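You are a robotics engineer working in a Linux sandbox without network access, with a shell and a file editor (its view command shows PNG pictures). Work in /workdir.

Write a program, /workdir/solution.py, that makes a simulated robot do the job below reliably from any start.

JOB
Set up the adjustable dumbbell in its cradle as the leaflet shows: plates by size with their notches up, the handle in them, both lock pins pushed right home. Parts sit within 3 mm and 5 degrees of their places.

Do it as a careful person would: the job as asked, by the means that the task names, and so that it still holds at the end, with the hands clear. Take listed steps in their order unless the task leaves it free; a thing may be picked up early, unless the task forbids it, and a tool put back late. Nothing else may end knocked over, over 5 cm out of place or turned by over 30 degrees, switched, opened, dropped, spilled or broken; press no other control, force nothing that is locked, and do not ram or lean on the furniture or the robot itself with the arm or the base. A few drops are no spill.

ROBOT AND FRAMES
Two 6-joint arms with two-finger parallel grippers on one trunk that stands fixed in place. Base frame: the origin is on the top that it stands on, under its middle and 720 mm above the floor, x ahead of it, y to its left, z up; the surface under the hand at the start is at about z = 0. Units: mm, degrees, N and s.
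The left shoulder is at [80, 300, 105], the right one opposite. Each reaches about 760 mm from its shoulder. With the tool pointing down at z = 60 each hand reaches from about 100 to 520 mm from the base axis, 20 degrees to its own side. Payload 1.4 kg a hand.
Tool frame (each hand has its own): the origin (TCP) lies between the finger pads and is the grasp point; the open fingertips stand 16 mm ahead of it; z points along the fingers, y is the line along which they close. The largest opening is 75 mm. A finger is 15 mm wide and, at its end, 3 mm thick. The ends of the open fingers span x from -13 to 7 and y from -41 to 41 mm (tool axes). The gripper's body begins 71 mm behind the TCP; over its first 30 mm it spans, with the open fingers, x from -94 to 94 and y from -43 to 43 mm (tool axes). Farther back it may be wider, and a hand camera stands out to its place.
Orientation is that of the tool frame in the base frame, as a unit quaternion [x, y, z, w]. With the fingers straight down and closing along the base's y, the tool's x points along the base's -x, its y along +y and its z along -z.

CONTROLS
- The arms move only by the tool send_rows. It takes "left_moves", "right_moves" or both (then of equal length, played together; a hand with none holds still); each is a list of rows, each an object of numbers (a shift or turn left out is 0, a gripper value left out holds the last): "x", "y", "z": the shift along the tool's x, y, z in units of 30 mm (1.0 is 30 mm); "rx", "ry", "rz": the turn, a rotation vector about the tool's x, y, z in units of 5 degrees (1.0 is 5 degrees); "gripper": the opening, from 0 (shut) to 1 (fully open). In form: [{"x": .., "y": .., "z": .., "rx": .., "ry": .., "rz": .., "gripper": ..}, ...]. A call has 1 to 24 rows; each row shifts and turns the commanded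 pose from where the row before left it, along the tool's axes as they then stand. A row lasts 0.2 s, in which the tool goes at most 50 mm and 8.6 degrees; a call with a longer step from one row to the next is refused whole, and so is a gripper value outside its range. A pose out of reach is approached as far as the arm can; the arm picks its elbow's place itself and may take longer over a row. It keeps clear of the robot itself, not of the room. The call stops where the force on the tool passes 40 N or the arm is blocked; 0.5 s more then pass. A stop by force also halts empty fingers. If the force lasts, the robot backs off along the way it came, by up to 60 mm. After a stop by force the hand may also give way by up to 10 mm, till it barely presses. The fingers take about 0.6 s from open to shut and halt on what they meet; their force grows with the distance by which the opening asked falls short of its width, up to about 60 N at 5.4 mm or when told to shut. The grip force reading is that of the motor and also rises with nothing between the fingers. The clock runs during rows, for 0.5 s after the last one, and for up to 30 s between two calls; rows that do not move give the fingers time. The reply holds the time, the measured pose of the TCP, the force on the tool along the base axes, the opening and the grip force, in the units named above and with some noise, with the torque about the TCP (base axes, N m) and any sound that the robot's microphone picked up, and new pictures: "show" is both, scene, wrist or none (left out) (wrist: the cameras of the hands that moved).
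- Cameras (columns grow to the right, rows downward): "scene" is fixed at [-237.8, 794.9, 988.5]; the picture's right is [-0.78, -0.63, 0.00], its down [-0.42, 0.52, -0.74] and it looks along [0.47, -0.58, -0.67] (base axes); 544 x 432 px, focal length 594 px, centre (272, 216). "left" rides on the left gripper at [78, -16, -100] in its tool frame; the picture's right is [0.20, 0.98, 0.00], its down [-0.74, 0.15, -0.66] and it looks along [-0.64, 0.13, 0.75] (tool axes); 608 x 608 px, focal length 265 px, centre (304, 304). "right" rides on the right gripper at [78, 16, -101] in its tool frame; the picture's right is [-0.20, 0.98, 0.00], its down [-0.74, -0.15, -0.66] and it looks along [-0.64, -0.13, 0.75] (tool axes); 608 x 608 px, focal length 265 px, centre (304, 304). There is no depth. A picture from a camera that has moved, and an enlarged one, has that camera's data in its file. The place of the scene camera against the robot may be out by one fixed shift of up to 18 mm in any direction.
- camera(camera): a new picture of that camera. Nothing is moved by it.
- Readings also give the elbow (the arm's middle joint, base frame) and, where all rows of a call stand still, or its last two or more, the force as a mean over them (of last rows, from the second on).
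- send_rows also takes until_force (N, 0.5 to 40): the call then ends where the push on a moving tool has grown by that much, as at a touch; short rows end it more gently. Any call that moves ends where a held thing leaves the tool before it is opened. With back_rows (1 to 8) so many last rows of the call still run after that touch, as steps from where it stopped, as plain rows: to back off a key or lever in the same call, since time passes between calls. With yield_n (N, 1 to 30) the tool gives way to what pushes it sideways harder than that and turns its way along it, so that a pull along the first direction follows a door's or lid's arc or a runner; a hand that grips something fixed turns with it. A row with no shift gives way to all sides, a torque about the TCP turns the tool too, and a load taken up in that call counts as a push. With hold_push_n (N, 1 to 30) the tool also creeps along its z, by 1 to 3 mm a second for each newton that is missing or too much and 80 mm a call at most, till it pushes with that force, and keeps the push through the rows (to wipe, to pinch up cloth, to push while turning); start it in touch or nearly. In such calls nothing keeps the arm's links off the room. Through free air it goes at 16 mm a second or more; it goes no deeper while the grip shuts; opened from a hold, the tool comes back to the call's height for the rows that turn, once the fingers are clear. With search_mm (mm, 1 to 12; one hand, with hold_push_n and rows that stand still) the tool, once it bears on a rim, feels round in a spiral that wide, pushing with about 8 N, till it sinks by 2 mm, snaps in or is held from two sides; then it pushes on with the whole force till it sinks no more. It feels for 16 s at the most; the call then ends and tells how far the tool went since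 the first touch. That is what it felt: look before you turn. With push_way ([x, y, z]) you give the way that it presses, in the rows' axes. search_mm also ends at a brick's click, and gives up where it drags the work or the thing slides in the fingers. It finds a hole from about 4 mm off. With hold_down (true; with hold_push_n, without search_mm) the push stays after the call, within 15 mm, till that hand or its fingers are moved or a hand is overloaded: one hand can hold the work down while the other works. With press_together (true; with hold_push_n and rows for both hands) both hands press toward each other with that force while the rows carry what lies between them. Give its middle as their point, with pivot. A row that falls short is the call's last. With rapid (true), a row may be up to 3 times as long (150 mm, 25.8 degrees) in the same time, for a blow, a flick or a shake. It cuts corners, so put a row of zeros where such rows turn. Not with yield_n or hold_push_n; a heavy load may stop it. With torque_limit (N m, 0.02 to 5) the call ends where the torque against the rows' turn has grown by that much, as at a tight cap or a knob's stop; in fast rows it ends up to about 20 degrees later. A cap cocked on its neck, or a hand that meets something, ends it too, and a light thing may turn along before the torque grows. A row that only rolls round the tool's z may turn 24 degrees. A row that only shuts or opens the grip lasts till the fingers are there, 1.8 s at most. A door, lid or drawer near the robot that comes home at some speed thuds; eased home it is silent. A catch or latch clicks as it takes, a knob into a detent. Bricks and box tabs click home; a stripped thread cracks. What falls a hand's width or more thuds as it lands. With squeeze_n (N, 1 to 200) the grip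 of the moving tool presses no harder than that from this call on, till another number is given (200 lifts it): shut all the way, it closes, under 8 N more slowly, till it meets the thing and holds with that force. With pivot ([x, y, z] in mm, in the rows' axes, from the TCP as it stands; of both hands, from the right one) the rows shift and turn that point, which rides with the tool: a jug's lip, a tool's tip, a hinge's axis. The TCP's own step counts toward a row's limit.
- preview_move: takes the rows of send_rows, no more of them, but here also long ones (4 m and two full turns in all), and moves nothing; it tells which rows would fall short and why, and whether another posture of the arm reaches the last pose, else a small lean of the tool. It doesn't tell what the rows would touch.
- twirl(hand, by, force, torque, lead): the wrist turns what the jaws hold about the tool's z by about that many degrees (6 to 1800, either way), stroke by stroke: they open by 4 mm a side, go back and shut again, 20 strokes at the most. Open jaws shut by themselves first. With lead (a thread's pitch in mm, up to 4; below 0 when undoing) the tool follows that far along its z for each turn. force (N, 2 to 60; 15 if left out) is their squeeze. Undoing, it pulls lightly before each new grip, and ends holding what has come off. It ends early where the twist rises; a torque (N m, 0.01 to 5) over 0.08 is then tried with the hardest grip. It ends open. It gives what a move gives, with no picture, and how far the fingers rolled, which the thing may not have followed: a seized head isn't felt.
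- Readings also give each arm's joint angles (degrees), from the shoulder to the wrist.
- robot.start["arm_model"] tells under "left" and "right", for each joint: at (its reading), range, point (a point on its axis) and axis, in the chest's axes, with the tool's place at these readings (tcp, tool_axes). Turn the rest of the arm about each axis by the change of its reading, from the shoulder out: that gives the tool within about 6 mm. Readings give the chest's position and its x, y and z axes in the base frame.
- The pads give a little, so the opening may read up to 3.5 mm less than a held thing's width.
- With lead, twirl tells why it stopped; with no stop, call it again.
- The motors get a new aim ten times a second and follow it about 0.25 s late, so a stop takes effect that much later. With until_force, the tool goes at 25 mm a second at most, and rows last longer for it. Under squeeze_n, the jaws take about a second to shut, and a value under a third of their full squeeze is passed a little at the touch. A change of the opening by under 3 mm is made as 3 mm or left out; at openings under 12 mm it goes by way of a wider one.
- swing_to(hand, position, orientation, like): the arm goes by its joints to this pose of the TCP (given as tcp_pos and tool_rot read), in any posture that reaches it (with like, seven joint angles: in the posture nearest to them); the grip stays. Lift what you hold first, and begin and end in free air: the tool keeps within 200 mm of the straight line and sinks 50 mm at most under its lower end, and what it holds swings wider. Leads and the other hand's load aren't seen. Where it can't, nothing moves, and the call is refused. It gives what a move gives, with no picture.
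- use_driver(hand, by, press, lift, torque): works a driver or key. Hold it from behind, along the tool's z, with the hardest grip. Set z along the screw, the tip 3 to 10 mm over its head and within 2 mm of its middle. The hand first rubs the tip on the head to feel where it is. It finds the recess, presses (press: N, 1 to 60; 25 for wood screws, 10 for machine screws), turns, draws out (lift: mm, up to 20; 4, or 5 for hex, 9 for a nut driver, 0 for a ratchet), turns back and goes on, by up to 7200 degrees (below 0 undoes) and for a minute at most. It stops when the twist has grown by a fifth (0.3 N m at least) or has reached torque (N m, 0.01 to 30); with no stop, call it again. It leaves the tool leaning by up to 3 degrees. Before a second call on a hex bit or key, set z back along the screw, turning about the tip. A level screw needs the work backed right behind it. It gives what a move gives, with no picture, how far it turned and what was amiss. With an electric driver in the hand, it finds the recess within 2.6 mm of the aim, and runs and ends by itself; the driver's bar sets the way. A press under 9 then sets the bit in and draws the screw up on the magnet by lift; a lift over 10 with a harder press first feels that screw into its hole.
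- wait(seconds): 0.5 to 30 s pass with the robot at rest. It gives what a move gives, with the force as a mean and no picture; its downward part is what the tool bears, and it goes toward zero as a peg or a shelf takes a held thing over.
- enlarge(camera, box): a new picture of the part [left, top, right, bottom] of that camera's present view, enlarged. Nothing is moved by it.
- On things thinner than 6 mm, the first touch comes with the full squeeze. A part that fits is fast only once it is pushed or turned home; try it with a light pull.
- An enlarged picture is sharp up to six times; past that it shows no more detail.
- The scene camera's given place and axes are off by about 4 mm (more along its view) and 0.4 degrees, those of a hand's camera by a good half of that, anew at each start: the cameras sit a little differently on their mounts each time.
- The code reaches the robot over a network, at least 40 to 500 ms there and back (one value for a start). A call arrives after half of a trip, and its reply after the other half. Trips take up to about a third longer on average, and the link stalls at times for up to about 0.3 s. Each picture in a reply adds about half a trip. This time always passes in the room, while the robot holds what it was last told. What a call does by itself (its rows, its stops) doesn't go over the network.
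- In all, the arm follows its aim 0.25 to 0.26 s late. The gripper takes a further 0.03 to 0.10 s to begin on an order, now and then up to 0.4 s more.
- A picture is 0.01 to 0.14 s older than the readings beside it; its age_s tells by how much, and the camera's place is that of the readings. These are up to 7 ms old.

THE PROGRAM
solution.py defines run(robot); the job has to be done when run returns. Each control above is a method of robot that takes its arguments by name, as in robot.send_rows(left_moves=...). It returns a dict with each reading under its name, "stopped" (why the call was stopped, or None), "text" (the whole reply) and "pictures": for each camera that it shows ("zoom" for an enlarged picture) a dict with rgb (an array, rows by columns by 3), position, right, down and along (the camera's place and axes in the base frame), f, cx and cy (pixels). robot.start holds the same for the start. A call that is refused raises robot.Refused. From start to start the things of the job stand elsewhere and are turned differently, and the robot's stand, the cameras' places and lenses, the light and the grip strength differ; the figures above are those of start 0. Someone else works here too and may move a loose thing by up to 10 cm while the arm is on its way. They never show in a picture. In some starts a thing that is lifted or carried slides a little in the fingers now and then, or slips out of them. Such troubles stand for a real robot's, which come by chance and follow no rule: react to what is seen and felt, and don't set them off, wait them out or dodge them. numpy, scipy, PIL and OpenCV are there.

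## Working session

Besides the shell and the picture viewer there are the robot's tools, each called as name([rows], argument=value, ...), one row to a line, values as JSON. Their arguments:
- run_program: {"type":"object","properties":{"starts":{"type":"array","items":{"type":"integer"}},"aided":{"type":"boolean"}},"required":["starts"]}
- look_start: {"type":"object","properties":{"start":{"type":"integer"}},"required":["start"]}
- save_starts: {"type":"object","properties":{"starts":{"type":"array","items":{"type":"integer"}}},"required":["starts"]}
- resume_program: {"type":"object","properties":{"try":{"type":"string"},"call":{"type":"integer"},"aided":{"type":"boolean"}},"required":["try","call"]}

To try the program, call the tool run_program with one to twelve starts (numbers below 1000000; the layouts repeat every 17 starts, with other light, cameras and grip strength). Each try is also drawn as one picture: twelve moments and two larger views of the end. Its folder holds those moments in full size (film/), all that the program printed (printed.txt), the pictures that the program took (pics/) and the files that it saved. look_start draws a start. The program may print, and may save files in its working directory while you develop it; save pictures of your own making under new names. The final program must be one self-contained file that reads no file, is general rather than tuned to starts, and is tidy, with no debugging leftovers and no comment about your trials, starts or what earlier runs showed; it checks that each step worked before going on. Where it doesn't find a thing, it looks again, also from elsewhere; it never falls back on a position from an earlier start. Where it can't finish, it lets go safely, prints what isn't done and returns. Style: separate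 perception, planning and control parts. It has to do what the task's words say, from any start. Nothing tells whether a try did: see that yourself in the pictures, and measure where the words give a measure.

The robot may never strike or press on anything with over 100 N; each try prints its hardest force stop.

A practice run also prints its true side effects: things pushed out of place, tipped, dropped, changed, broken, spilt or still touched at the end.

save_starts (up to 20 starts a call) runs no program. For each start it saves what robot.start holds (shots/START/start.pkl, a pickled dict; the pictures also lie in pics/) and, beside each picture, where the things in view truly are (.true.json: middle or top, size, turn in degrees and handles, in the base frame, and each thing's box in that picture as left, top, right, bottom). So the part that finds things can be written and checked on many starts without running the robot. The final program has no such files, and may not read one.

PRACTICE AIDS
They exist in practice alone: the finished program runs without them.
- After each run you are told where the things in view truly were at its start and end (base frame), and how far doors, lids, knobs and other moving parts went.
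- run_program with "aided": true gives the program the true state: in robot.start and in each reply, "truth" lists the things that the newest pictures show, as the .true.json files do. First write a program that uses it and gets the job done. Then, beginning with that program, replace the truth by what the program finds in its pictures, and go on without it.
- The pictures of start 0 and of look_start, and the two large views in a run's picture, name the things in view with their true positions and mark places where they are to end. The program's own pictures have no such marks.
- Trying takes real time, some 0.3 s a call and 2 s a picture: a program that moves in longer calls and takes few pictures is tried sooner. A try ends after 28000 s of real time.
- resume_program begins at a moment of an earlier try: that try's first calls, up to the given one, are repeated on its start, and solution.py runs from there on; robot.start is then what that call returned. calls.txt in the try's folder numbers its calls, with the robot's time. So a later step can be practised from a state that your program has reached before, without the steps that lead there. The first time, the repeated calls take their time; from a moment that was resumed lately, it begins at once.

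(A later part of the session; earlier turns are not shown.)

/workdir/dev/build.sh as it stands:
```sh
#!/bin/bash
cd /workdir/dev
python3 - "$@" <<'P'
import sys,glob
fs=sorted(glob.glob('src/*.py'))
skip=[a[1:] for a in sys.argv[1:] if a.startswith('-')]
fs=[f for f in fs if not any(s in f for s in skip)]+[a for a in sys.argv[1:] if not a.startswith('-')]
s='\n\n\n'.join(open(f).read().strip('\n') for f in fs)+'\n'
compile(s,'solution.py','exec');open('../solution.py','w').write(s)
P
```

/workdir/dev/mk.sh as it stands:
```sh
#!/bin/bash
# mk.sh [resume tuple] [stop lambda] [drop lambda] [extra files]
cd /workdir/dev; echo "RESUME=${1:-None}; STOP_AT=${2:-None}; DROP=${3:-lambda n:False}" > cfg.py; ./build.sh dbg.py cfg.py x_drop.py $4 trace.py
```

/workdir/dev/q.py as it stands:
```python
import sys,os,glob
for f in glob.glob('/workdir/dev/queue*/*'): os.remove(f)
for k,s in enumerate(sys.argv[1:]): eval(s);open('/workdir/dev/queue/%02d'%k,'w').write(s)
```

run_program(starts=[501,502,503,504,505,506,507,508,509,510,511,512], aided=false)

```text
start 501: the program ran to its end; ended at 1001 s after 486 calls; force stops 0; side effects: none; picture: runs/037_start501/film.png
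truly, at the start (base frame, mm): large weight plate middle [455.0, 312.0, 57.0], turned -90.0 degrees; large weight plate middle [455.0, 198.0, 57.0], turned -90.0 degrees; medium weight plate middle [455.0, 350.0, 51.0], turned -90.0 degrees; medium weight plate middle [455.0, 236.0, 51.0], turned -90.0 degrees; small weight plate middle [455.0, 160.0, 45.0], turned -90.0 degrees; small weight plate middle [455.0, 274.0, 45.0], turned -90.0 degrees; lock pin middle [230.0, 268.0, 12.0], turned -1.0 degrees; large weight plate middle [455.0, -390.0, 57.0], turned -90.0 degrees; large weight plate middle [455.0, -276.0, 57.0], turned -90.0 degrees; medium weight plate middle [455.0, -238.0, 51.0], turned -90.0 degrees; medium weight plate middle [455.0, -352.0, 51.0], turned -90.0 degrees; small weight plate middle [455.0, -200.0, 45.0], turned -90.0 degrees; small weight plate middle [455.0, -314.0, 45.0], turned -90.0 degrees; lock pin middle [230.0, -308.0, 12.0], turned -179.0 degrees; dumbbell handle middle [217.0, 23.0, 40.0], turned -79.0 degrees; steel handle weight middle [230.0, 495.0, 50.0], turned -90.0 degrees
truly, at the end (base frame, mm): large weight plate middle [350.0, 64.0, 62.0], turned -90.0 degrees; large weight plate middle [350.0, 77.0, 62.0], turned -90.0 degrees; medium weight plate middle [351.0, 91.0, 62.0], turned -90.0 degrees; medium weight plate middle [351.0, 105.0, 62.0], turned -90.0 degrees; small weight plate middle [350.0, 132.0, 62.0], turned -90.0 degrees; small weight plate middle [350.0, 119.0, 62.0], turned -90.0 degrees; large weight plate middle [349.0, -104.0, 62.0], turned -90.0 degrees; large weight plate middle [350.0, -117.0, 62.0], turned -90.0 degrees; medium weight plate middle [350.0, -145.0, 62.0], turned -90.0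 degrees; medium weight plate middle [350.0, -131.0, 62.0], turned -90.0 degrees; small weight plate middle [350.0, -172.0, 62.0], turned -90.0 degrees; small weight plate middle [350.0, -159.0, 62.0], turned -90.0 degrees; lock pin middle [349.0, -140.0, 35.0], turned 0.0 degrees; dumbbell handle middle [350.0, -20.0, 62.0], turned -90.0 degrees; dumbbell leaflet middle [621.0, -37.0, 133.0], turned -92.0 degrees; steel handle weight middle [230.0, 495.0, 50.0], turned -90.0 degrees
Trouble: the blue plate slipped out of the fingers.
The dumbbell is set up.

start 502: the program ran to its end; ended at 887 s after 438 calls; force stops 0; side effects: none; picture: runs/037_start502/film.png
truly, at the start (base frame, mm): large weight plate middle [455.0, 312.0, 57.0], turned -90.0 degrees; large weight plate middle [455.0, 198.0, 57.0], turned -90.0 degrees; medium weight plate middle [455.0, 350.0, 51.0], turned -90.0 degrees; medium weight plate middle [455.0, 236.0, 51.0], turned -90.0 degrees; small weight plate middle [455.0, 160.0, 45.0], turned -90.0 degrees; small weight plate middle [455.0, 274.0, 45.0], turned -90.0 degrees; lock pin middle [230.0, 268.0, 12.0], turned -1.0 degrees; large weight plate middle [455.0, -390.0, 57.0], turned -90.0 degrees; large weight plate middle [455.0, -276.0, 57.0], turned -90.0 degrees; medium weight plate middle [455.0, -238.0, 51.0], turned -90.0 degrees; medium weight plate middle [455.0, -352.0, 51.0], turned -90.0 degrees; small weight plate middle [455.0, -200.0, 45.0], turned -90.0 degrees; small weight plate middle [455.0, -314.0, 45.0], turned -90.0 degrees; lock pin middle [230.0, -308.0, 12.0], turned -179.0 degrees; dumbbell handle middle [210.0, 0.0, 40.0], turned -111.0 degrees; steel handle weight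 middle [230.0, 495.0, 50.0], turned -90.0 degrees
truly, at the end (base frame, mm): large weight plate middle [349.0, 64.0, 62.0], turned -90.0 degrees; large weight plate middle [351.0, 77.0, 62.0], turned -90.0 degrees; medium weight plate middle [350.0, 91.0, 62.0], turned -90.0 degrees; medium weight plate middle [350.0, 105.0, 62.0], turned -90.0 degrees; small weight plate middle [350.0, 132.0, 62.0], turned -90.0 degrees; small weight plate middle [351.0, 119.0, 62.0], turned -90.0 degrees; lock pin middle [350.0, 100.0, 35.0], turned 0.0 degrees; large weight plate middle [351.0, -104.0, 62.0], turned -90.0 degrees; large weight plate middle [350.0, -117.0, 62.0], turned -90.0 degrees; medium weight plate middle [351.0, -145.0, 62.0], turned -90.0 degrees; medium weight plate middle [350.0, -131.0, 62.0], turned -90.0 degrees; small weight plate middle [350.0, -172.0, 62.0], turned -90.0 degrees; small weight plate middle [351.0, -159.0, 62.0], turned -90.0 degrees; lock pin middle [350.0, -140.0, 35.0], turned 0.0 degrees; dumbbell handle middle [350.0, -20.0, 62.0], turned -90.0 degrees; dumbbell leaflet middle [629.0, -63.0, 133.0], turned -89.0 degrees
The dumbbell is set up.

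start 503: the program ran to its end; ended at 897 s after 476 calls; force stops 0; side effects: none; picture: runs/037_start503/film.png
truly, at the start (base frame, mm): large weight plate middle [455.0, 312.0, 57.0], turned -90.0 degrees; large weight plate middle [455.0, 198.0, 57.0], turned -90.0 degrees; medium weight plate middle [455.0, 350.0, 51.0], turned -90.0 degrees; medium weight plate middle [455.0, 236.0, 51.0], turned -90.0 degrees; small weight plate middle [455.0, 160.0, 45.0], turned -90.0 degrees; small weight plate middle [455.0, 274.0, 45.0], turned -90.0 degrees; lock pin middle [230.0, 268.0, 12.0], turned -1.0 degrees; large weight plate middle [455.0, -390.0, 57.0], turned -90.0 degrees; large weight plate middle [455.0, -276.0, 57.0], turned -90.0 degrees; medium weight plate middle [455.0, -238.0, 51.0], turned -90.0 degrees; medium weight plate middle [455.0, -352.0, 51.0], turned -90.0 degrees; small weight plate middle [455.0, -200.0, 45.0], turned -90.0 degrees; small weight plate middle [455.0, -314.0, 45.0], turned -90.0 degrees; lock pin middle [230.0, -308.0, 12.0], turned -179.0 degrees; dumbbell handle middle [196.0, -13.0, 40.0], turned 105.0 degrees; steel handle weight middle [230.0, 495.0, 50.0], turned -90.0 degrees
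truly, at the end (base frame, mm): large weight plate middle [350.0, 64.0, 62.0], turned -90.0 degrees; large weight plate middle [349.0, 77.0, 62.0], turned -90.0 degrees; medium weight plate middle [350.0, 91.0, 62.0], turned -90.0 degrees; medium weight plate middle [350.0, 105.0, 62.0], turned -90.0 degrees; small weight plate middle [350.0, 132.0, 62.0], turned -90.0 degrees; small weight plate middle [350.0, 119.0, 62.0], turned -90.0 degrees; large weight plate middle [350.0, -104.0, 62.0], turned -90.0 degrees; large weight plate middle [350.0, -117.0, 62.0], turned -90.0 degrees; medium weight plate middle [350.0, -145.0, 62.0], turned -90.0 degrees; medium weight plate middle [350.0, -131.0, 62.0], turned -90.0 degrees; small weight plate middle [349.0, -172.0, 62.0], turned -90.0 degrees; small weight plate middle [350.0, -159.0, 62.0], turned -90.0 degrees; lock pin middle [350.0, -140.0, 35.0], turned 180.0 degrees; dumbbell handle middle [350.0, -20.0, 62.0], turned 90.0 degrees; dumbbell leaflet middle [622.0, -37.0, 133.0], turned -88.0 degrees; steel handle weight middle [230.0, 495.0, 50.0], turned -90.0 degrees
The dumbbell is set up.

start 504: the program ran to its end; ended at 826 s after 452 calls; force stops 0; side effects: none; picture: runs/037_start504/film.png
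truly, at the start (base frame, mm): large weight plate middle [455.0, 212.0, 57.0], turned -90.0 degrees; large weight plate middle [455.0, 98.0, 57.0], turned -90.0 degrees; medium weight plate middle [455.0, 250.0, 51.0], turned -90.0 degrees; medium weight plate middle [455.0, 136.0, 51.0], turned -90.0 degrees; small weight plate middle [455.0, 60.0, 45.0], turned -90.0 degrees; small weight plate middle [455.0, 174.0, 45.0], turned -90.0 degrees; lock pin middle [230.0, 168.0, 12.0], turned -1.0 degrees; large weight plate middle [455.0, -490.0, 57.0], turned -90.0 degrees; large weight plate middle [455.0, -376.0, 57.0], turned -90.0 degrees; medium weight plate middle [455.0, -338.0, 51.0], turned -90.0 degrees; medium weight plate middle [455.0, -452.0, 51.0], turned -90.0 degrees; small weight plate middle [455.0, -300.0, 45.0], turned -90.0 degrees; small weight plate middle [455.0, -414.0, 45.0], turned -90.0 degrees; lock pin middle [230.0, -408.0, 12.0], turned -179.0 degrees; dumbbell handle middle [140.0, -50.0, 40.0], turned 96.0 degrees; white rope cord middle [417.0, 465.0, 3.0]
truly, at the end (base frame, mm): large weight plate middle [350.0, -37.0, 62.0], turned -90.0 degrees; large weight plate middle [350.0, -23.0, 62.0], turned -90.0 degrees; medium weight plate middle [350.0, -9.0, 62.0], turned -90.0 degrees; medium weight plate middle [350.0, 5.0, 62.0], turned -90.0 degrees; small weight plate middle [351.0, 32.0, 62.0], turned -90.0 degrees; small weight plate middle [350.0, 19.0, 62.0], turned -90.0 degrees; lock pin middle [351.0, 0.0, 35.0], turned 0.0 degrees; large weight plate middle [350.0, -204.0, 62.0], turned -90.0 degrees; large weight plate middle [350.0, -217.0, 62.0], turned -90.0 degrees; medium weight plate middle [350.0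, -245.0, 62.0], turned -90.0 degrees; medium weight plate middle [349.0, -232.0, 62.0], turned -90.0 degrees; small weight plate middle [349.0, -272.0, 62.0], turned -90.0 degrees; small weight plate middle [350.0, -259.0, 62.0], turned -90.0 degrees; lock pin middle [349.0, -240.0, 35.0], turned 0.0 degrees; dumbbell handle middle [350.0, -120.0, 62.0], turned 90.0 degrees; dumbbell leaflet middle [626.0, -136.0, 133.0], turned -88.0 degrees
The dumbbell is set up.

start 505: the program ran to its end; ended at 793 s after 427 calls; force stops 0; side effects: none; picture: runs/037_start505/film.png
truly, at the start (base frame, mm): large weight plate middle [455.0, 312.0, 57.0], turned -90.0 degrees; large weight plate middle [455.0, 198.0, 57.0], turned -90.0 degrees; medium weight plate middle [455.0, 350.0, 51.0], turned -90.0 degrees; medium weight plate middle [455.0, 236.0, 51.0], turned -90.0 degrees; small weight plate middle [455.0, 160.0, 45.0], turned -90.0 degrees; small weight plate middle [455.0, 274.0, 45.0], turned -90.0 degrees; lock pin middle [230.0, 268.0, 12.0], turned -1.0 degrees; large weight plate middle [455.0, -390.0, 57.0], turned -90.0 degrees; large weight plate middle [455.0, -276.0, 57.0], turned -90.0 degrees; medium weight plate middle [455.0, -238.0, 51.0], turned -90.0 degrees; medium weight plate middle [455.0, -352.0, 51.0], turned -90.0 degrees; small weight plate middle [455.0, -200.0, 45.0], turned -90.0 degrees; small weight plate middle [455.0, -314.0, 45.0], turned -90.0 degrees; lock pin middle [230.0, -308.0, 12.0], turned -179.0 degrees; dumbbell handle middle [163.0, -16.0, 40.0], turned -95.0 degrees; steel handle weight middle [230.0, 495.0, 50.0], turned -90.0 degrees
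truly, at the end (base frame, mm): large weight plate middle [350.0, 63.0, 62.0], turned -90.0 degrees; large weight plate middle [350.0, 77.0, 62.0], turned -90.0 degrees; medium weight plate middle [350.0, 91.0, 62.0], turned -90.0 degrees; medium weight plate middle [350.0, 105.0, 62.0], turned -90.0 degrees; small weight plate middle [350.0, 132.0, 62.0], turned -90.0 degrees; small weight plate middle [350.0, 119.0, 62.0], turned -90.0 degrees; lock pin middle [349.0, 100.0, 35.0], turned -180.0 degrees; large weight plate middle [350.0, -104.0, 62.0], turned -90.0 degrees; large weight plate middle [349.0, -117.0, 62.0], turned -90.0 degrees; medium weight plate middle [350.0, -145.0, 62.0], turned -90.0 degrees; medium weight plate middle [350.0, -131.0, 62.0], turned -90.0 degrees; small weight plate middle [349.0, -172.0, 62.0], turned -90.0 degrees; small weight plate middle [350.0, -159.0, 62.0], turned -90.0 degrees; lock pin middle [350.0, -140.0, 35.0], turned 180.0 degrees; dumbbell handle middle [350.0, -20.0, 62.0], turned -90.0 degrees; dumbbell leaflet middle [629.0, -20.0, 133.0], turned -90.0 degrees
The dumbbell is set up.

start 506: the program ran to its end; ended at 998 s after 605 calls; force stops 0; side effects: none; picture: runs/037_start506/film.png
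truly, at the start (base frame, mm): large weight plate middle [455.0, 312.0, 57.0], turned -90.0 degrees; large weight plate middle [455.0, 198.0, 57.0], turned -90.0 degrees; medium weight plate middle [455.0, 350.0, 51.0], turned -90.0 degrees; medium weight plate middle [455.0, 236.0, 51.0], turned -90.0 degrees; small weight plate middle [455.0, 160.0, 45.0], turned -90.0 degrees; small weight plate middle [455.0, 274.0, 45.0], turned -90.0 degrees; lock pin middle [230.0, 268.0, 12.0], turned -1.0 degrees; large weight plate middle [455.0, -390.0, 57.0], turned -90.0 degrees; large weight plate middle [455.0, -276.0, 57.0], turned -90.0 degrees; medium weight plate middle [455.0, -238.0, 51.0], turned -90.0 degrees; medium weight plate middle [455.0, -352.0, 51.0], turned -90.0 degrees; small weight plate middle [455.0, -200.0, 45.0], turned -90.0 degrees; small weight plate middle [455.0, -314.0, 45.0], turned -90.0 degrees; lock pin middle [230.0, -308.0, 12.0], turned -179.0 degrees; dumbbell handle middle [182.0, -30.0, 40.0], turned -107.0 degrees; steel handle weight middle [230.0, 495.0, 50.0], turned -90.0 degrees
truly, at the end (base frame, mm): large weight plate middle [350.0, 64.0, 62.0], turned -90.0 degrees; large weight plate middle [350.0, 77.0, 62.0], turned -90.0 degrees; medium weight plate middle [349.0, 92.0, 62.0], turned -90.0 degrees; medium weight plate middle [350.0, 105.0, 62.0], turned -90.0 degrees; small weight plate middle [350.0, 132.0, 62.0], turned -90.0 degrees; small weight plate middle [350.0, 119.0, 62.0], turned -90.0 degrees; lock pin middle [350.0, 100.0, 35.0], turned 0.0 degrees; large weight plate middle [350.0, -104.0, 62.0], turned -90.0 degrees; large weight plate middle [350.0, -117.0, 62.0], turned -90.0 degrees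; medium weight plate middle [350.0, -145.0, 62.0], turned -90.0 degrees; medium weight plate middle [350.0, -131.0, 62.0], turned -90.0 degrees; small weight plate middle [350.0, -172.0, 62.0], turned -90.0 degrees; small weight plate middle [350.0, -159.0, 62.0], turned -90.0 degrees; lock pin middle [350.0, -140.0, 35.0], turned 0.0 degrees; dumbbell handle middle [350.0, -20.0, 62.0], turned -90.0 degrees; dumbbell leaflet middle [629.0, -20.0, 133.0], turned -90.0 degrees
Trouble: the pin does not find its hole.
Trouble: the pin does not find its hole.
The dumbbell is set up.

start 507: the program ran to its end; ended at 827 s after 469 calls; force stops 0; side effects: none; picture: runs/037_start507/film.png
truly, at the start (base frame, mm): large weight plate middle [455.0, 312.0, 57.0], turned -90.0 degrees; large weight plate middle [455.0, 198.0, 57.0], turned -90.0 degrees; medium weight plate middle [455.0, 350.0, 51.0], turned -90.0 degrees; medium weight plate middle [455.0, 236.0, 51.0], turned -90.0 degrees; small weight plate middle [455.0, 160.0, 45.0], turned -90.0 degrees; small weight plate middle [455.0, 274.0, 45.0], turned -90.0 degrees; lock pin middle [230.0, 268.0, 12.0], turned -1.0 degrees; large weight plate middle [455.0, -390.0, 57.0], turned -90.0 degrees; large weight plate middle [455.0, -276.0, 57.0], turned -90.0 degrees; medium weight plate middle [455.0, -238.0, 51.0], turned -90.0 degrees; medium weight plate middle [455.0, -352.0, 51.0], turned -90.0 degrees; small weight plate middle [455.0, -200.0, 45.0], turned -90.0 degrees; small weight plate middle [455.0, -314.0, 45.0], turned -90.0 degrees; lock pin middle [230.0, -308.0, 12.0], turned -179.0 degrees; dumbbell handle middle [138.0, -9.0, 40.0], turned 96.0 degrees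; steel handle weight middle [230.0, 495.0, 50.0], turned -90.0 degrees
truly, at the end (base frame, mm): large weight plate middle [350.0, 64.0, 62.0], turned -90.0 degrees; large weight plate middle [351.0, 77.0, 62.0], turned -90.0 degrees; medium weight plate middle [350.0, 92.0, 62.0], turned -90.0 degrees; medium weight plate middle [350.0, 105.0, 62.0], turned -90.0 degrees; small weight plate middle [350.0, 132.0, 62.0], turned -90.0 degrees; small weight plate middle [350.0, 119.0, 62.0], turned -90.0 degrees; lock pin middle [350.0, 100.0, 35.0], turned 0.0 degrees; large weight plate middle [350.0, -118.0, 62.0], turned -90.0 degrees; large weight plate middle [350.0, -104.0, 62.0], turned -90.0 degrees; medium weight plate middle [350.0, -145.0, 62.0], turned -90.0 degrees; medium weight plate middle [350.0, -131.0, 62.0], turned -90.0 degrees; small weight plate middle [350.0, -172.0, 62.0], turned -90.0 degrees; small weight plate middle [350.0, -159.0, 62.0], turned -90.0 degrees; lock pin middle [350.0, -140.0, 35.0], turned 180.0 degrees; dumbbell handle middle [350.0, -20.0, 62.0], turned 90.0 degrees; dumbbell leaflet middle [627.0, 4.0, 133.0], turned -90.0 degrees
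The dumbbell is set up.

start 508: the program ran to its end; ended at 1177 s after 622 calls; force stops 0; side effects: none; picture: runs/037_start508/film.png
truly, at the start (base frame, mm): large weight plate middle [455.0, 312.0, 57.0], turned -90.0 degrees; large weight plate middle [455.0, 198.0, 57.0], turned -90.0 degrees; medium weight plate middle [455.0, 350.0, 51.0], turned -90.0 degrees; medium weight plate middle [455.0, 236.0, 51.0], turned -90.0 degrees; small weight plate middle [455.0, 160.0, 45.0], turned -90.0 degrees; small weight plate middle [455.0, 274.0, 45.0], turned -90.0 degrees; lock pin middle [230.0, 268.0, 12.0], turned -1.0 degrees; large weight plate middle [455.0, -390.0, 57.0], turned -90.0 degrees; large weight plate middle [455.0, -276.0, 57.0], turned -90.0 degrees; medium weight plate middle [455.0, -238.0, 51.0], turned -90.0 degrees; medium weight plate middle [455.0, -352.0, 51.0], turned -90.0 degrees; small weight plate middle [455.0, -200.0, 45.0], turned -90.0 degrees; small weight plate middle [455.0, -314.0, 45.0], turned -90.0 degrees; lock pin middle [230.0, -308.0, 12.0], turned -179.0 degrees; dumbbell handle middle [148.0, -12.0, 40.0], turned -82.0 degrees; steel handle weight middle [230.0, 495.0, 50.0], turned -90.0 degrees
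truly, at the end (base frame, mm): large weight plate middle [351.0, 64.0, 62.0], turned -90.0 degrees; large weight plate middle [350.0, 77.0, 62.0], turned 90.0 degrees; medium weight plate middle [350.0, 91.0, 62.0], turned -90.0 degrees; medium weight plate middle [350.0, 105.0, 62.0], turned -90.0 degrees; small weight plate middle [350.0, 132.0, 62.0], turned -90.0 degrees; small weight plate middle [350.0, 119.0, 62.0], turned -90.0 degrees; lock pin middle [350.0, 100.0, 35.0], turned 0.0 degrees; large weight plate middle [349.0, -104.0, 62.0], turned -90.0 degrees; large weight plate middle [350.0, -117.0, 62.0], turned -90.0 degrees; medium weight plate middle [350.0, -145.0, 62.0], turned -90.0 degrees; medium weight plate middle [350.0, -131.0, 62.0], turned -90.0 degrees; small weight plate middle [349.0, -172.0, 62.0], turned -90.0 degrees; small weight plate middle [350.0, -159.0, 62.0], turned -90.0 degrees; lock pin middle [349.0, -140.0, 35.0], turned 0.0 degrees; dumbbell handle middle [350.0, -20.0, 62.0], turned -90.0 degrees; dumbbell leaflet middle [628.0, 32.0, 133.0], turned -90.0 degrees
Trouble: the red plate slipped out of the fingers.
Trouble: the black plate slipped out of the fingers.
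Trouble: the black plate slipped out of the fingers.
Trouble: the black plate is not where it was.
Trouble: the black plate slipped out of the fingers.
The dumbbell is set up.

start 509: the program ran to its end; ended at 1941 s after 1072 calls; force stops 0; side effects: none; picture: runs/037_start509/film.png
truly, at the start (base frame, mm): large weight plate middle [455.0, 312.0, 57.0], turned -90.0 degrees; large weight plate middle [455.0, 198.0, 57.0], turned -90.0 degrees; medium weight plate middle [455.0, 350.0, 51.0], turned -90.0 degrees; medium weight plate middle [455.0, 236.0, 51.0], turned -90.0 degrees; small weight plate middle [455.0, 160.0, 45.0], turned -90.0 degrees; small weight plate middle [455.0, 274.0, 45.0], turned -90.0 degrees; lock pin middle [230.0, 268.0, 12.0], turned -1.0 degrees; large weight plate middle [455.0, -390.0, 57.0], turned -90.0 degrees; large weight plate middle [455.0, -276.0, 57.0], turned -90.0 degrees; medium weight plate middle [455.0, -238.0, 51.0], turned -90.0 degrees; medium weight plate middle [455.0, -352.0, 51.0], turned -90.0 degrees; small weight plate middle [455.0, -200.0, 45.0], turned -90.0 degrees; small weight plate middle [455.0, -314.0, 45.0], turned -90.0 degrees; lock pin middle [230.0, -308.0, 12.0], turned -179.0 degrees; dumbbell handle middle [229.0, -9.0, 40.0], turned -94.0 degrees; steel handle weight middle [230.0, 495.0, 50.0], turned -90.0 degrees
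truly, at the end (base frame, mm): large weight plate middle [351.0, 63.0, 62.0], turned -90.0 degrees; large weight plate middle [351.0, 77.0, 62.0], turned -90.0 degrees; medium weight plate middle [351.0, 91.0, 62.0], turned -90.0 degrees; medium weight plate middle [351.0, 105.0, 62.0], turned -90.0 degrees; small weight plate middle [350.0, 132.0, 62.0], turned -90.0 degrees; small weight plate middle [351.0, 119.0, 62.0], turned -90.0 degrees; large weight plate middle [350.0, -104.0, 62.0], turned -90.0 degrees; large weight plate middle [350.0, -117.0, 62.0], turned -90.0 degrees; medium weight plate middle [350.0, -145.0, 62.0], turned -90.0 degrees; medium weight plate middle [350.0, -131.0, 62.0], turned -90.0 degrees; small weight plate middle [350.0, -172.0, 62.0], turned -90.0 degrees; small weight plate middle [350.0, -159.0, 62.0], turned -90.0 degrees; lock pin middle [351.0, -140.0, 35.0], turned 180.0 degrees; dumbbell handle middle [350.0, -20.0, 62.0], turned -90.0 degrees; dumbbell leaflet middle [629.0, -20.0, 133.0], turned -90.0 degrees; steel handle weight middle [230.0, 495.0, 50.0], turned -90.0 degrees
Trouble: the pin does not find its hole.
Trouble: the pin does not find its hole.
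Trouble: the pin does not find its hole.
Trouble: the pin does not find its hole.
Trouble: the pin does not find its hole.
Trouble: the pin does not find its hole.
Trouble: the pin does not find its hole.
Trouble: the pin does not find its hole.
Trouble: the pin does not find its hole.
The dumbbell is set up.

start 510: the program ran to its end; ended at 993 s after 516 calls; force stops 0; side effects: none; picture: runs/037_start510/film.png
truly, at the start (base frame, mm): large weight plate middle [455.0, 312.0, 57.0], turned -90.0 degrees; large weight plate middle [455.0, 198.0, 57.0], turned -90.0 degrees; medium weight plate middle [455.0, 350.0, 51.0], turned -90.0 degrees; medium weight plate middle [455.0, 236.0, 51.0], turned -90.0 degrees; small weight plate middle [455.0, 160.0, 45.0], turned -90.0 degrees; small weight plate middle [455.0, 274.0, 45.0], turned -90.0 degrees; lock pin middle [230.0, 268.0, 12.0], turned -1.0 degrees; large weight plate middle [455.0, -390.0, 57.0], turned -90.0 degrees; large weight plate middle [455.0, -276.0, 57.0], turned -90.0 degrees; medium weight plate middle [455.0, -238.0, 51.0], turned -90.0 degrees; medium weight plate middle [455.0, -352.0, 51.0], turned -90.0 degrees; small weight plate middle [455.0, -200.0, 45.0], turned -90.0 degrees; small weight plate middle [455.0, -314.0, 45.0], turned -90.0 degrees; lock pin middle [230.0, -308.0, 12.0], turned -179.0 degrees; dumbbell handle middle [182.0, -49.0, 40.0], turned -88.0 degrees; steel handle weight middle [230.0, 495.0, 50.0], turned -90.0 degrees
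truly, at the end (base frame, mm): large weight plate middle [349.0, 64.0, 62.0], turned -90.0 degrees; large weight plate middle [350.0, 77.0, 62.0], turned -90.0 degrees; medium weight plate middle [350.0, 91.0, 62.0], turned -90.0 degrees; medium weight plate middle [349.0, 105.0, 62.0], turned -90.0 degrees; small weight plate middle [349.0, 132.0, 62.0], turned -90.0 degrees; small weight plate middle [350.0, 119.0, 62.0], turned -90.0 degrees; large weight plate middle [350.0, -104.0, 62.0], turned -90.0 degrees; large weight plate middle [350.0, -117.0, 62.0], turned -90.0 degrees; medium weight plate middle [349.0, -145.0, 62.0], turned -90.0 degrees; medium weight plate middle [350.0, -131.0, 62.0], turned -90.0 degrees; small weight plate middle [349.0, -172.0, 62.0], turned -90.0 degrees; small weight plate middle [350.0, -159.0, 62.0], turned -90.0 degrees; lock pin middle [350.0, -140.0, 35.0], turned -180.0 degrees; dumbbell handle middle [350.0, -20.0, 62.0], turned -90.0 degrees; dumbbell leaflet middle [629.0, -20.0, 133.0], turned -90.0 degrees; steel handle weight middle [230.0, 495.0, 50.0], turned -90.0 degrees
Trouble: the red plate slipped out of the fingers.
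Trouble: the blue plate slipped out of the fingers.
Trouble: the handle is not where it was.
The dumbbell is set up.

start 511: the program ran to its end; ended at 887 s after 420 calls; force stops 0; side effects: none; picture: runs/037_start511/film.png
truly, at the start (base frame, mm): large weight plate middle [455.0, 312.0, 57.0], turned -90.0 degrees; large weight plate middle [455.0, 198.0, 57.0], turned -90.0 degrees; medium weight plate middle [455.0, 350.0, 51.0], turned -90.0 degrees; medium weight plate middle [455.0, 236.0, 51.0], turned -90.0 degrees; small weight plate middle [455.0, 160.0, 45.0], turned -90.0 degrees; small weight plate middle [455.0, 274.0, 45.0], turned -90.0 degrees; lock pin middle [230.0, 268.0, 12.0], turned -1.0 degrees; large weight plate middle [455.0, -390.0, 57.0], turned -90.0 degrees; large weight plate middle [455.0, -276.0, 57.0], turned -90.0 degrees; medium weight plate middle [455.0, -238.0, 51.0], turned -90.0 degrees; medium weight plate middle [455.0, -352.0, 51.0], turned -90.0 degrees; small weight plate middle [455.0, -200.0, 45.0], turned -90.0 degrees; small weight plate middle [455.0, -314.0, 45.0], turned -90.0 degrees; lock pin middle [230.0, -308.0, 12.0], turned -179.0 degrees; dumbbell handle middle [189.0, -31.0, 40.0], turned -65.0 degrees; steel handle weight middle [230.0, 495.0, 50.0], turned -90.0 degrees
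truly, at the end (base frame, mm): large weight plate middle [350.0, 64.0, 62.0], turned -90.0 degrees; large weight plate middle [350.0, 77.0, 62.0], turned -90.0 degrees; medium weight plate middle [349.0, 91.0, 62.0], turned -90.0 degrees; medium weight plate middle [350.0, 105.0, 62.0], turned -90.0 degrees; small weight plate middle [349.0, 132.0, 62.0], turned -90.0 degrees; small weight plate middle [349.0, 119.0, 62.0], turned -90.0 degrees; lock pin middle [350.0, 100.0, 35.0], turned 0.0 degrees; large weight plate middle [350.0, -104.0, 62.0], turned -90.0 degrees; large weight plate middle [351.0, -117.0, 62.0], turned -90.0 degrees; medium weight plate middle [350.0, -145.0, 62.0], turned -90.0 degrees; medium weight plate middle [351.0, -131.0, 62.0], turned -90.0 degrees; small weight plate middle [350.0, -172.0, 62.0], turned -90.0 degrees; small weight plate middle [350.0, -159.0, 62.0], turned -90.0 degrees; lock pin middle [350.0, -140.0, 35.0], turned 180.0 degrees; dumbbell handle middle [350.0, -20.0, 62.0], turned -90.0 degrees; dumbbell leaflet middle [620.0, -36.0, 133.0], turned -91.0 degrees
The dumbbell is set up.

start 512: the program ran to its end; ended at 803 s after 448 calls; force stops 0; side effects: none; picture: runs/037_start512/film.png
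truly, at the start (base frame, mm): large weight plate middle [455.0, 262.0, 57.0], turned -90.0 degrees; large weight plate middle [455.0, 148.0, 57.0], turned -90.0 degrees; medium weight plate middle [455.0, 300.0, 51.0], turned -90.0 degrees; medium weight plate middle [455.0, 186.0, 51.0], turned -90.0 degrees; small weight plate middle [455.0, 110.0, 45.0], turned -90.0 degrees; small weight plate middle [455.0, 224.0, 45.0], turned -90.0 degrees; lock pin middle [230.0, 218.0, 12.0], turned -1.0 degrees; large weight plate middle [455.0, -440.0, 57.0], turned -90.0 degrees; large weight plate middle [455.0, -326.0, 57.0], turned -90.0 degrees; medium weight plate middle [455.0, -288.0, 51.0], turned -90.0 degrees; medium weight plate middle [455.0, -402.0, 51.0], turned -90.0 degrees; small weight plate middle [455.0, -250.0, 45.0], turned -90.0 degrees; small weight plate middle [455.0, -364.0, 45.0], turned -90.0 degrees; lock pin middle [230.0, -358.0, 12.0], turned -179.0 degrees; dumbbell handle middle [249.0, -92.0, 40.0], turned 87.0 degrees; steel handle weight middle [230.0, 445.0, 50.0], turned -90.0 degrees
truly, at the end (base frame, mm): large weight plate middle [351.0, 14.0, 62.0], turned -90.0 degrees; large weight plate middle [350.0, 27.0, 62.0], turned -90.0 degrees; medium weight plate middle [350.0, 41.0, 62.0], turned -90.0 degrees; medium weight plate middle [350.0, 55.0, 62.0], turned -90.0 degrees; small weight plate middle [350.0, 82.0, 62.0], turned -90.0 degrees; small weight plate middle [350.0, 69.0, 62.0], turned -90.0 degrees; large weight plate middle [350.0, -154.0, 62.0], turned -90.0 degrees; large weight plate middle [350.0, -167.0, 62.0], turned -90.0 degrees; medium weight plate middle [350.0, -195.0, 62.0], turned -90.0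 degrees; medium weight plate middle [350.0, -181.0, 62.0], turned -90.0 degrees; small weight plate middle [351.0, -222.0, 62.0], turned -90.0 degrees; small weight plate middle [350.0, -209.0, 62.0], turned -90.0 degrees; lock pin middle [351.0, -190.0, 35.0], turned -180.0 degrees; dumbbell handle middle [350.0, -70.0, 62.0], turned 90.0 degrees; dumbbell leaflet middle [626.0, -145.0, 133.0], turned -91.0 degrees; steel handle weight middle [230.0, 445.0, 50.0], turned -90.0 degrees
The dumbbell is set up.
```

```bash
cd /workdir/runs/037_start509; ls; ls film; ls pics | wc -l; sed -n '300,400p' calls.txt | cut -c1-140
```

```text
calls.txt
film
film.png
pics
printed.txt
solution.py
00_0s.png
01_51s.png
02_101s.png
03_169s.png
04_271s.png
05_425s.png
06_697s.png
07_864s.png
08_1071s.png
09_1318s.png
10_1624s.png
11_1941s.png
1002
300 602.4 s enlarge
301 608.8 s send_rows
302 609.1 s camera
303 616.5 s send_rows
304 616.9 s camera
305 623.3 s send_rows
306 623.6 s camera
307 628.7 s send_rows
308 630.6 s send_rows
309 634.2 s send_rows
310 634.6 s camera
311 639.7 s send_rows
312 642.8 s send_rows
313 643.1 s camera
314 645.9 s camera
315 651.1 s send_rows
316 651.4 s camera
317 653.8 s camera
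318 659.2 s send_rows
319 659.6 s camera
320 662.0 s camera
321 666.9 s send_rows
322 667.2 s camera
323 669.7 s camera
324 674.8 s send_rows
325 675.1 s camera
326 677.6 s camera
327 683.9 s send_rows
328 684.2 s camera
329 686.5 s camera
330 691.3 s send_rows
331 691.6 s camera
332 693.9 s camera
333 696.9 s send_rows
334 697.2 s camera
335 699.5 s camera
336 705.1 s send_rows
337 705.4 s camera
338 708.1 s camera
339 713.5 s send_rows
340 713.8 s camera
341 714.5 s camera
342 719.7 s send_rows
343 720.9 s send_rows
344 723.8 s send_rows
345 726.6 s send_rows
346 727.0 s camera
347 729.1 s camera
348 735.0 s send_rows
349 735.3 s camera
350 741.8 s send_rows
351 742.1 s camera
352 750.0 s send_rows
353 750.3 s camera
354 752.8 s send_rows
355 753.1 s camera
356 755.4 s send_rows
357 755.8 s camera
358 757.9 s send_rows
359 759.1 s send_rows
360 761.5 s send_rows
361 763.8 s send_rows
362 764.1 s camera
363 767.4 s send_rows
364 767.7 s camera
365 770.5 s send_rows
366 770.8 s camera
367 773.2 s send_rows
368 773.5 s camera
369 776.5 s send_rows
370 776.8 s camera
371 779.1 s send_rows
372 779.4 s camera
373 782.4 s send_rows
374 782.7 s camera
375 785.0 s send_rows
376 785.4 s camera
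377 788.3 s send_rows
378 788.7 s camera
379 792.0 s send_rows
380 792.4 s camera
381 794.8 s send_rows
382 795.0 s camera
383 797.9 s send_rows
384 798.1 s camera
385 801.4 s send_rows
386 801.8 s camera
387 804.6 s send_rows
388 804.9 s camera
389 807.3 s send_rows
390 807.7 s camera
391 810.6 s send_rows
392 811.0 s camera
393 813.3 s send_rows
394 813.6 s camera
395 816.6 s send_rows
396 816.9 s camera
397 819.2 s send_rows
398 819.5 s camera
399 822.5 s send_rows
400 822.8 s camera
```

View /workdir/runs/037_start509/film.png

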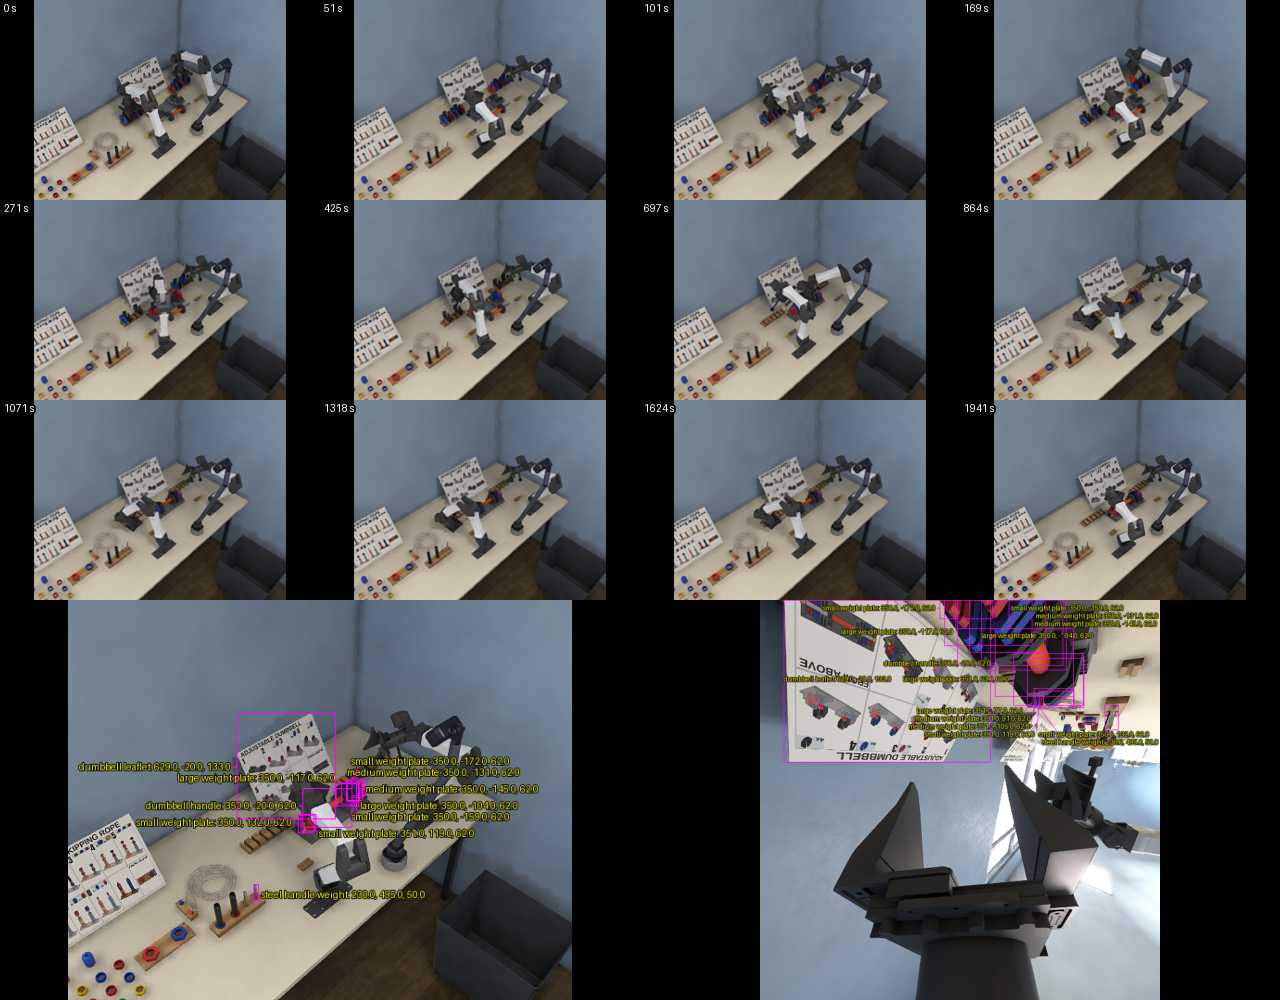

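```bash
cd /workdir/runs/037_start509; ls pics | grep png | sed -n '150,200p' | tr '\n' ' '; python3 - <<'P'
import cv2,numpy as np,glob,re
def sheet(d,calls,out,box=(180,130,430,380),s=1.6):
    ims=[]
    for c in calls:
        f=glob.glob(f'{d}/pics/{c:03d}_*.png')
        if not f: print('none',c);continue
        im=cv2.imread(f[0])[box[1]:box[3],box[0]:box[2]]
        im=np.uint8(255*(im/255.)**.7);im=cv2.resize(im,None,fx=s,fy=s,interpolation=cv2.INTER_CUBIC)
        cv2.putText(im,str(c),(4,16),0,.6,(0,255,255),2);ims.append(im)
    while len(ims)%4: ims.append(ims[0]*0)
    cv2.imwrite(out,np.vstack([np.hstack(ims[k:k+4]) for k in range(0,len(ims),4)]))
sheet('.',[362,364,366,368,370,372,374,376],'/tmp/a.png',(150,60,450,360),1.3)
P
```

```text
248_zoom.png 249_zoom.png 253_zoom.png 255_right.png 258_left.png 260_left.png 266_zoom.png 267_zoom.png 269_zoom.png 272_zoom.png 274_zoom.png 275_zoom.png 279_zoom.png 281_left.png 284_left.png 290_zoom.png 291_zoom.png 293_zoom.png 296_zoom.png 297_zoom.png 301_zoom.png 303_left.png 305_right.png 307_right.png 314_zoom.png 315_zoom.png 317_zoom.png 319_zoom.png 320_zoom.png 325_zoom.png 327_right.png 329_right.png 335_zoom.png 336_zoom.png 339_zoom.png 341_zoom.png 342_zoom.png 346_zoom.png 348_right.png 350_right.png 353_right.png 357_right.png 360_right.png 361_left.png 363_right.png 364_left.png 367_right.png 368_left.png 370_right.png 371_left.png 373_right.png none 362
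none 366
none 372
```

```bash
cd /workdir/runs/037_start509; ls pics | grep png | sort -n | sed -n '200,260p' | tr '\n' ' '; cat > /workdir/dev/sheet.py <<'P'
import cv2,numpy as np,glob,sys
def sheet(d,first,n,out,box,s,cols=4,step=1):
    fs=sorted(glob.glob(f'{d}/pics/*.png'),key=lambda f:int(f.split('/')[-1].split('_')[0]))
    fs=[f for f in fs if int(f.split('/')[-1].split('_')[0])>=first][::step][:n]
    ims=[]
    for f in fs:
        im=cv2.resize(cv2.imread(f),(608,608))[box[1]:box[3],box[0]:box[2]]
        im=np.uint8(255*(im/255.)**.7);im=cv2.resize(im,None,fx=s,fy=s,interpolation=cv2.INTER_CUBIC)
        cv2.putText(im,f.split('/')[-1][:-4],(4,16),0,.6,(0,255,255),2);ims.append(im)
    while len(ims)%cols: ims.append(ims[0]*0)
    cv2.imwrite(out,np.vstack([np.hstack(ims[k:k+cols]) for k in range(0,len(ims),cols)]))
if __name__=='__main__':
    a=sys.argv;sheet('/workdir/runs/'+a[1],int(a[2]),int(a[3]),'/tmp/a.png',eval(a[4]) if len(a)>4 else (0,0,608,608),float(a[5]) if len(a)>5 else .6,int(a[6]) if len(a)>6 else 4,int(a[7]) if len(a)>7 else 1)
P
python3 /workdir/dev/sheet.py 037_start509 406 8 "(100,0,500,400)" 1.0
```

```text
495_left.png 497_left.png 499_left.png 501_left.png 503_left.png 505_left.png 508_left.png 511_left.png 513_left.png 515_left.png 517_left.png 519_left.png 521_left.png 523_left.png 525_left.png 527_left.png 529_left.png 531_left.png 533_left.png 535_left.png 537_left.png 539_left.png 541_left.png 544_left.png 546_left.png 548_left.png 550_left.png 552_left.png 554_left.png 556_left.png 558_left.png 560_left.png 562_left.png 564_left.png 566_left.png 568_left.png 570_left.png 572_left.png 574_left.png 576_left.png 579_left.png 581_left.png 584_left.png 586_left.png 588_left.png 590_left.png 592_left.png 594_left.png 596_left.png 598_left.png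 600_left.png 602_left.png 604_left.png 606_left.png 608_left.png 610_left.png 612_left.png 615_left.png 617_left.png 619_left.png 621_left.png 
```

View /tmp/a.png

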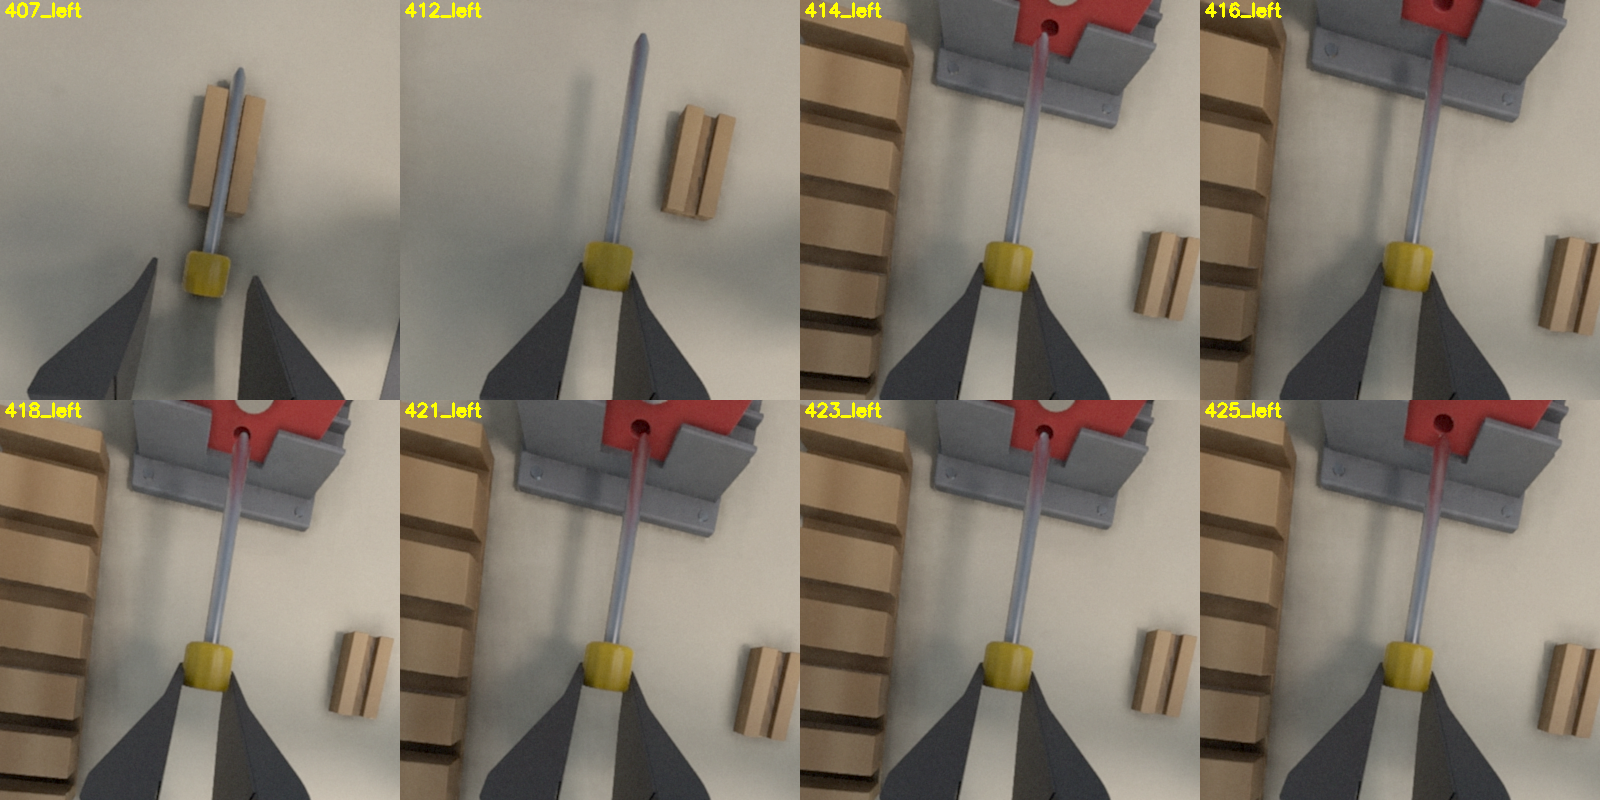

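```bash
cd /workdir/runs/037_start509; python3 /workdir/dev/sheet.py 037_start509 412 32 "(290,0,390,100)" 2.0 8
```

```text
(no output)
```

View /tmp/a.png

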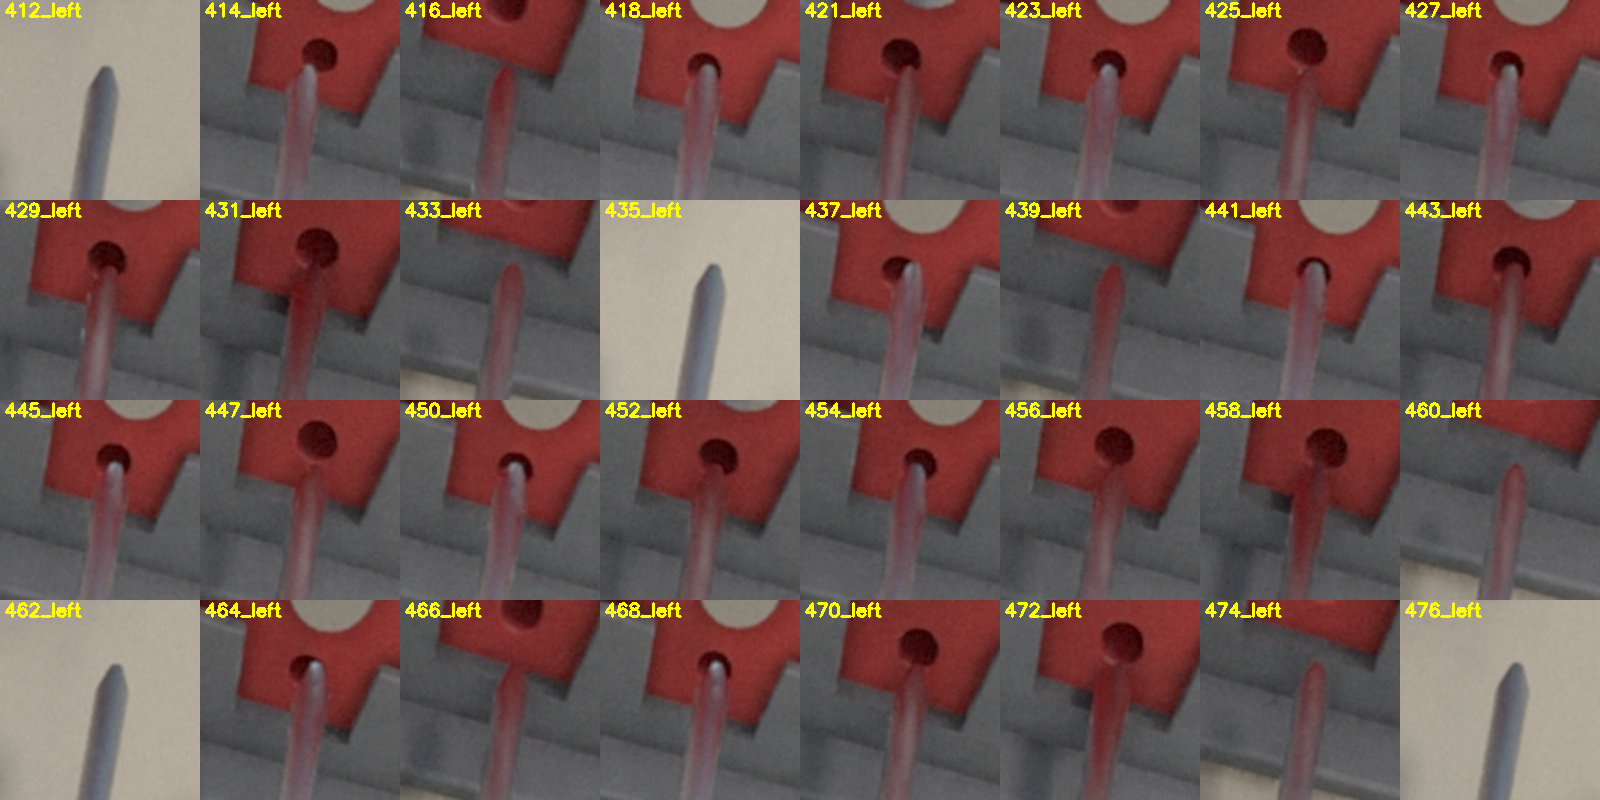

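```bash
cd /workdir/dev; cp ../solution.py clean_037.py; ./mk.sh; python3 q.py
```

```text
(no output)
```

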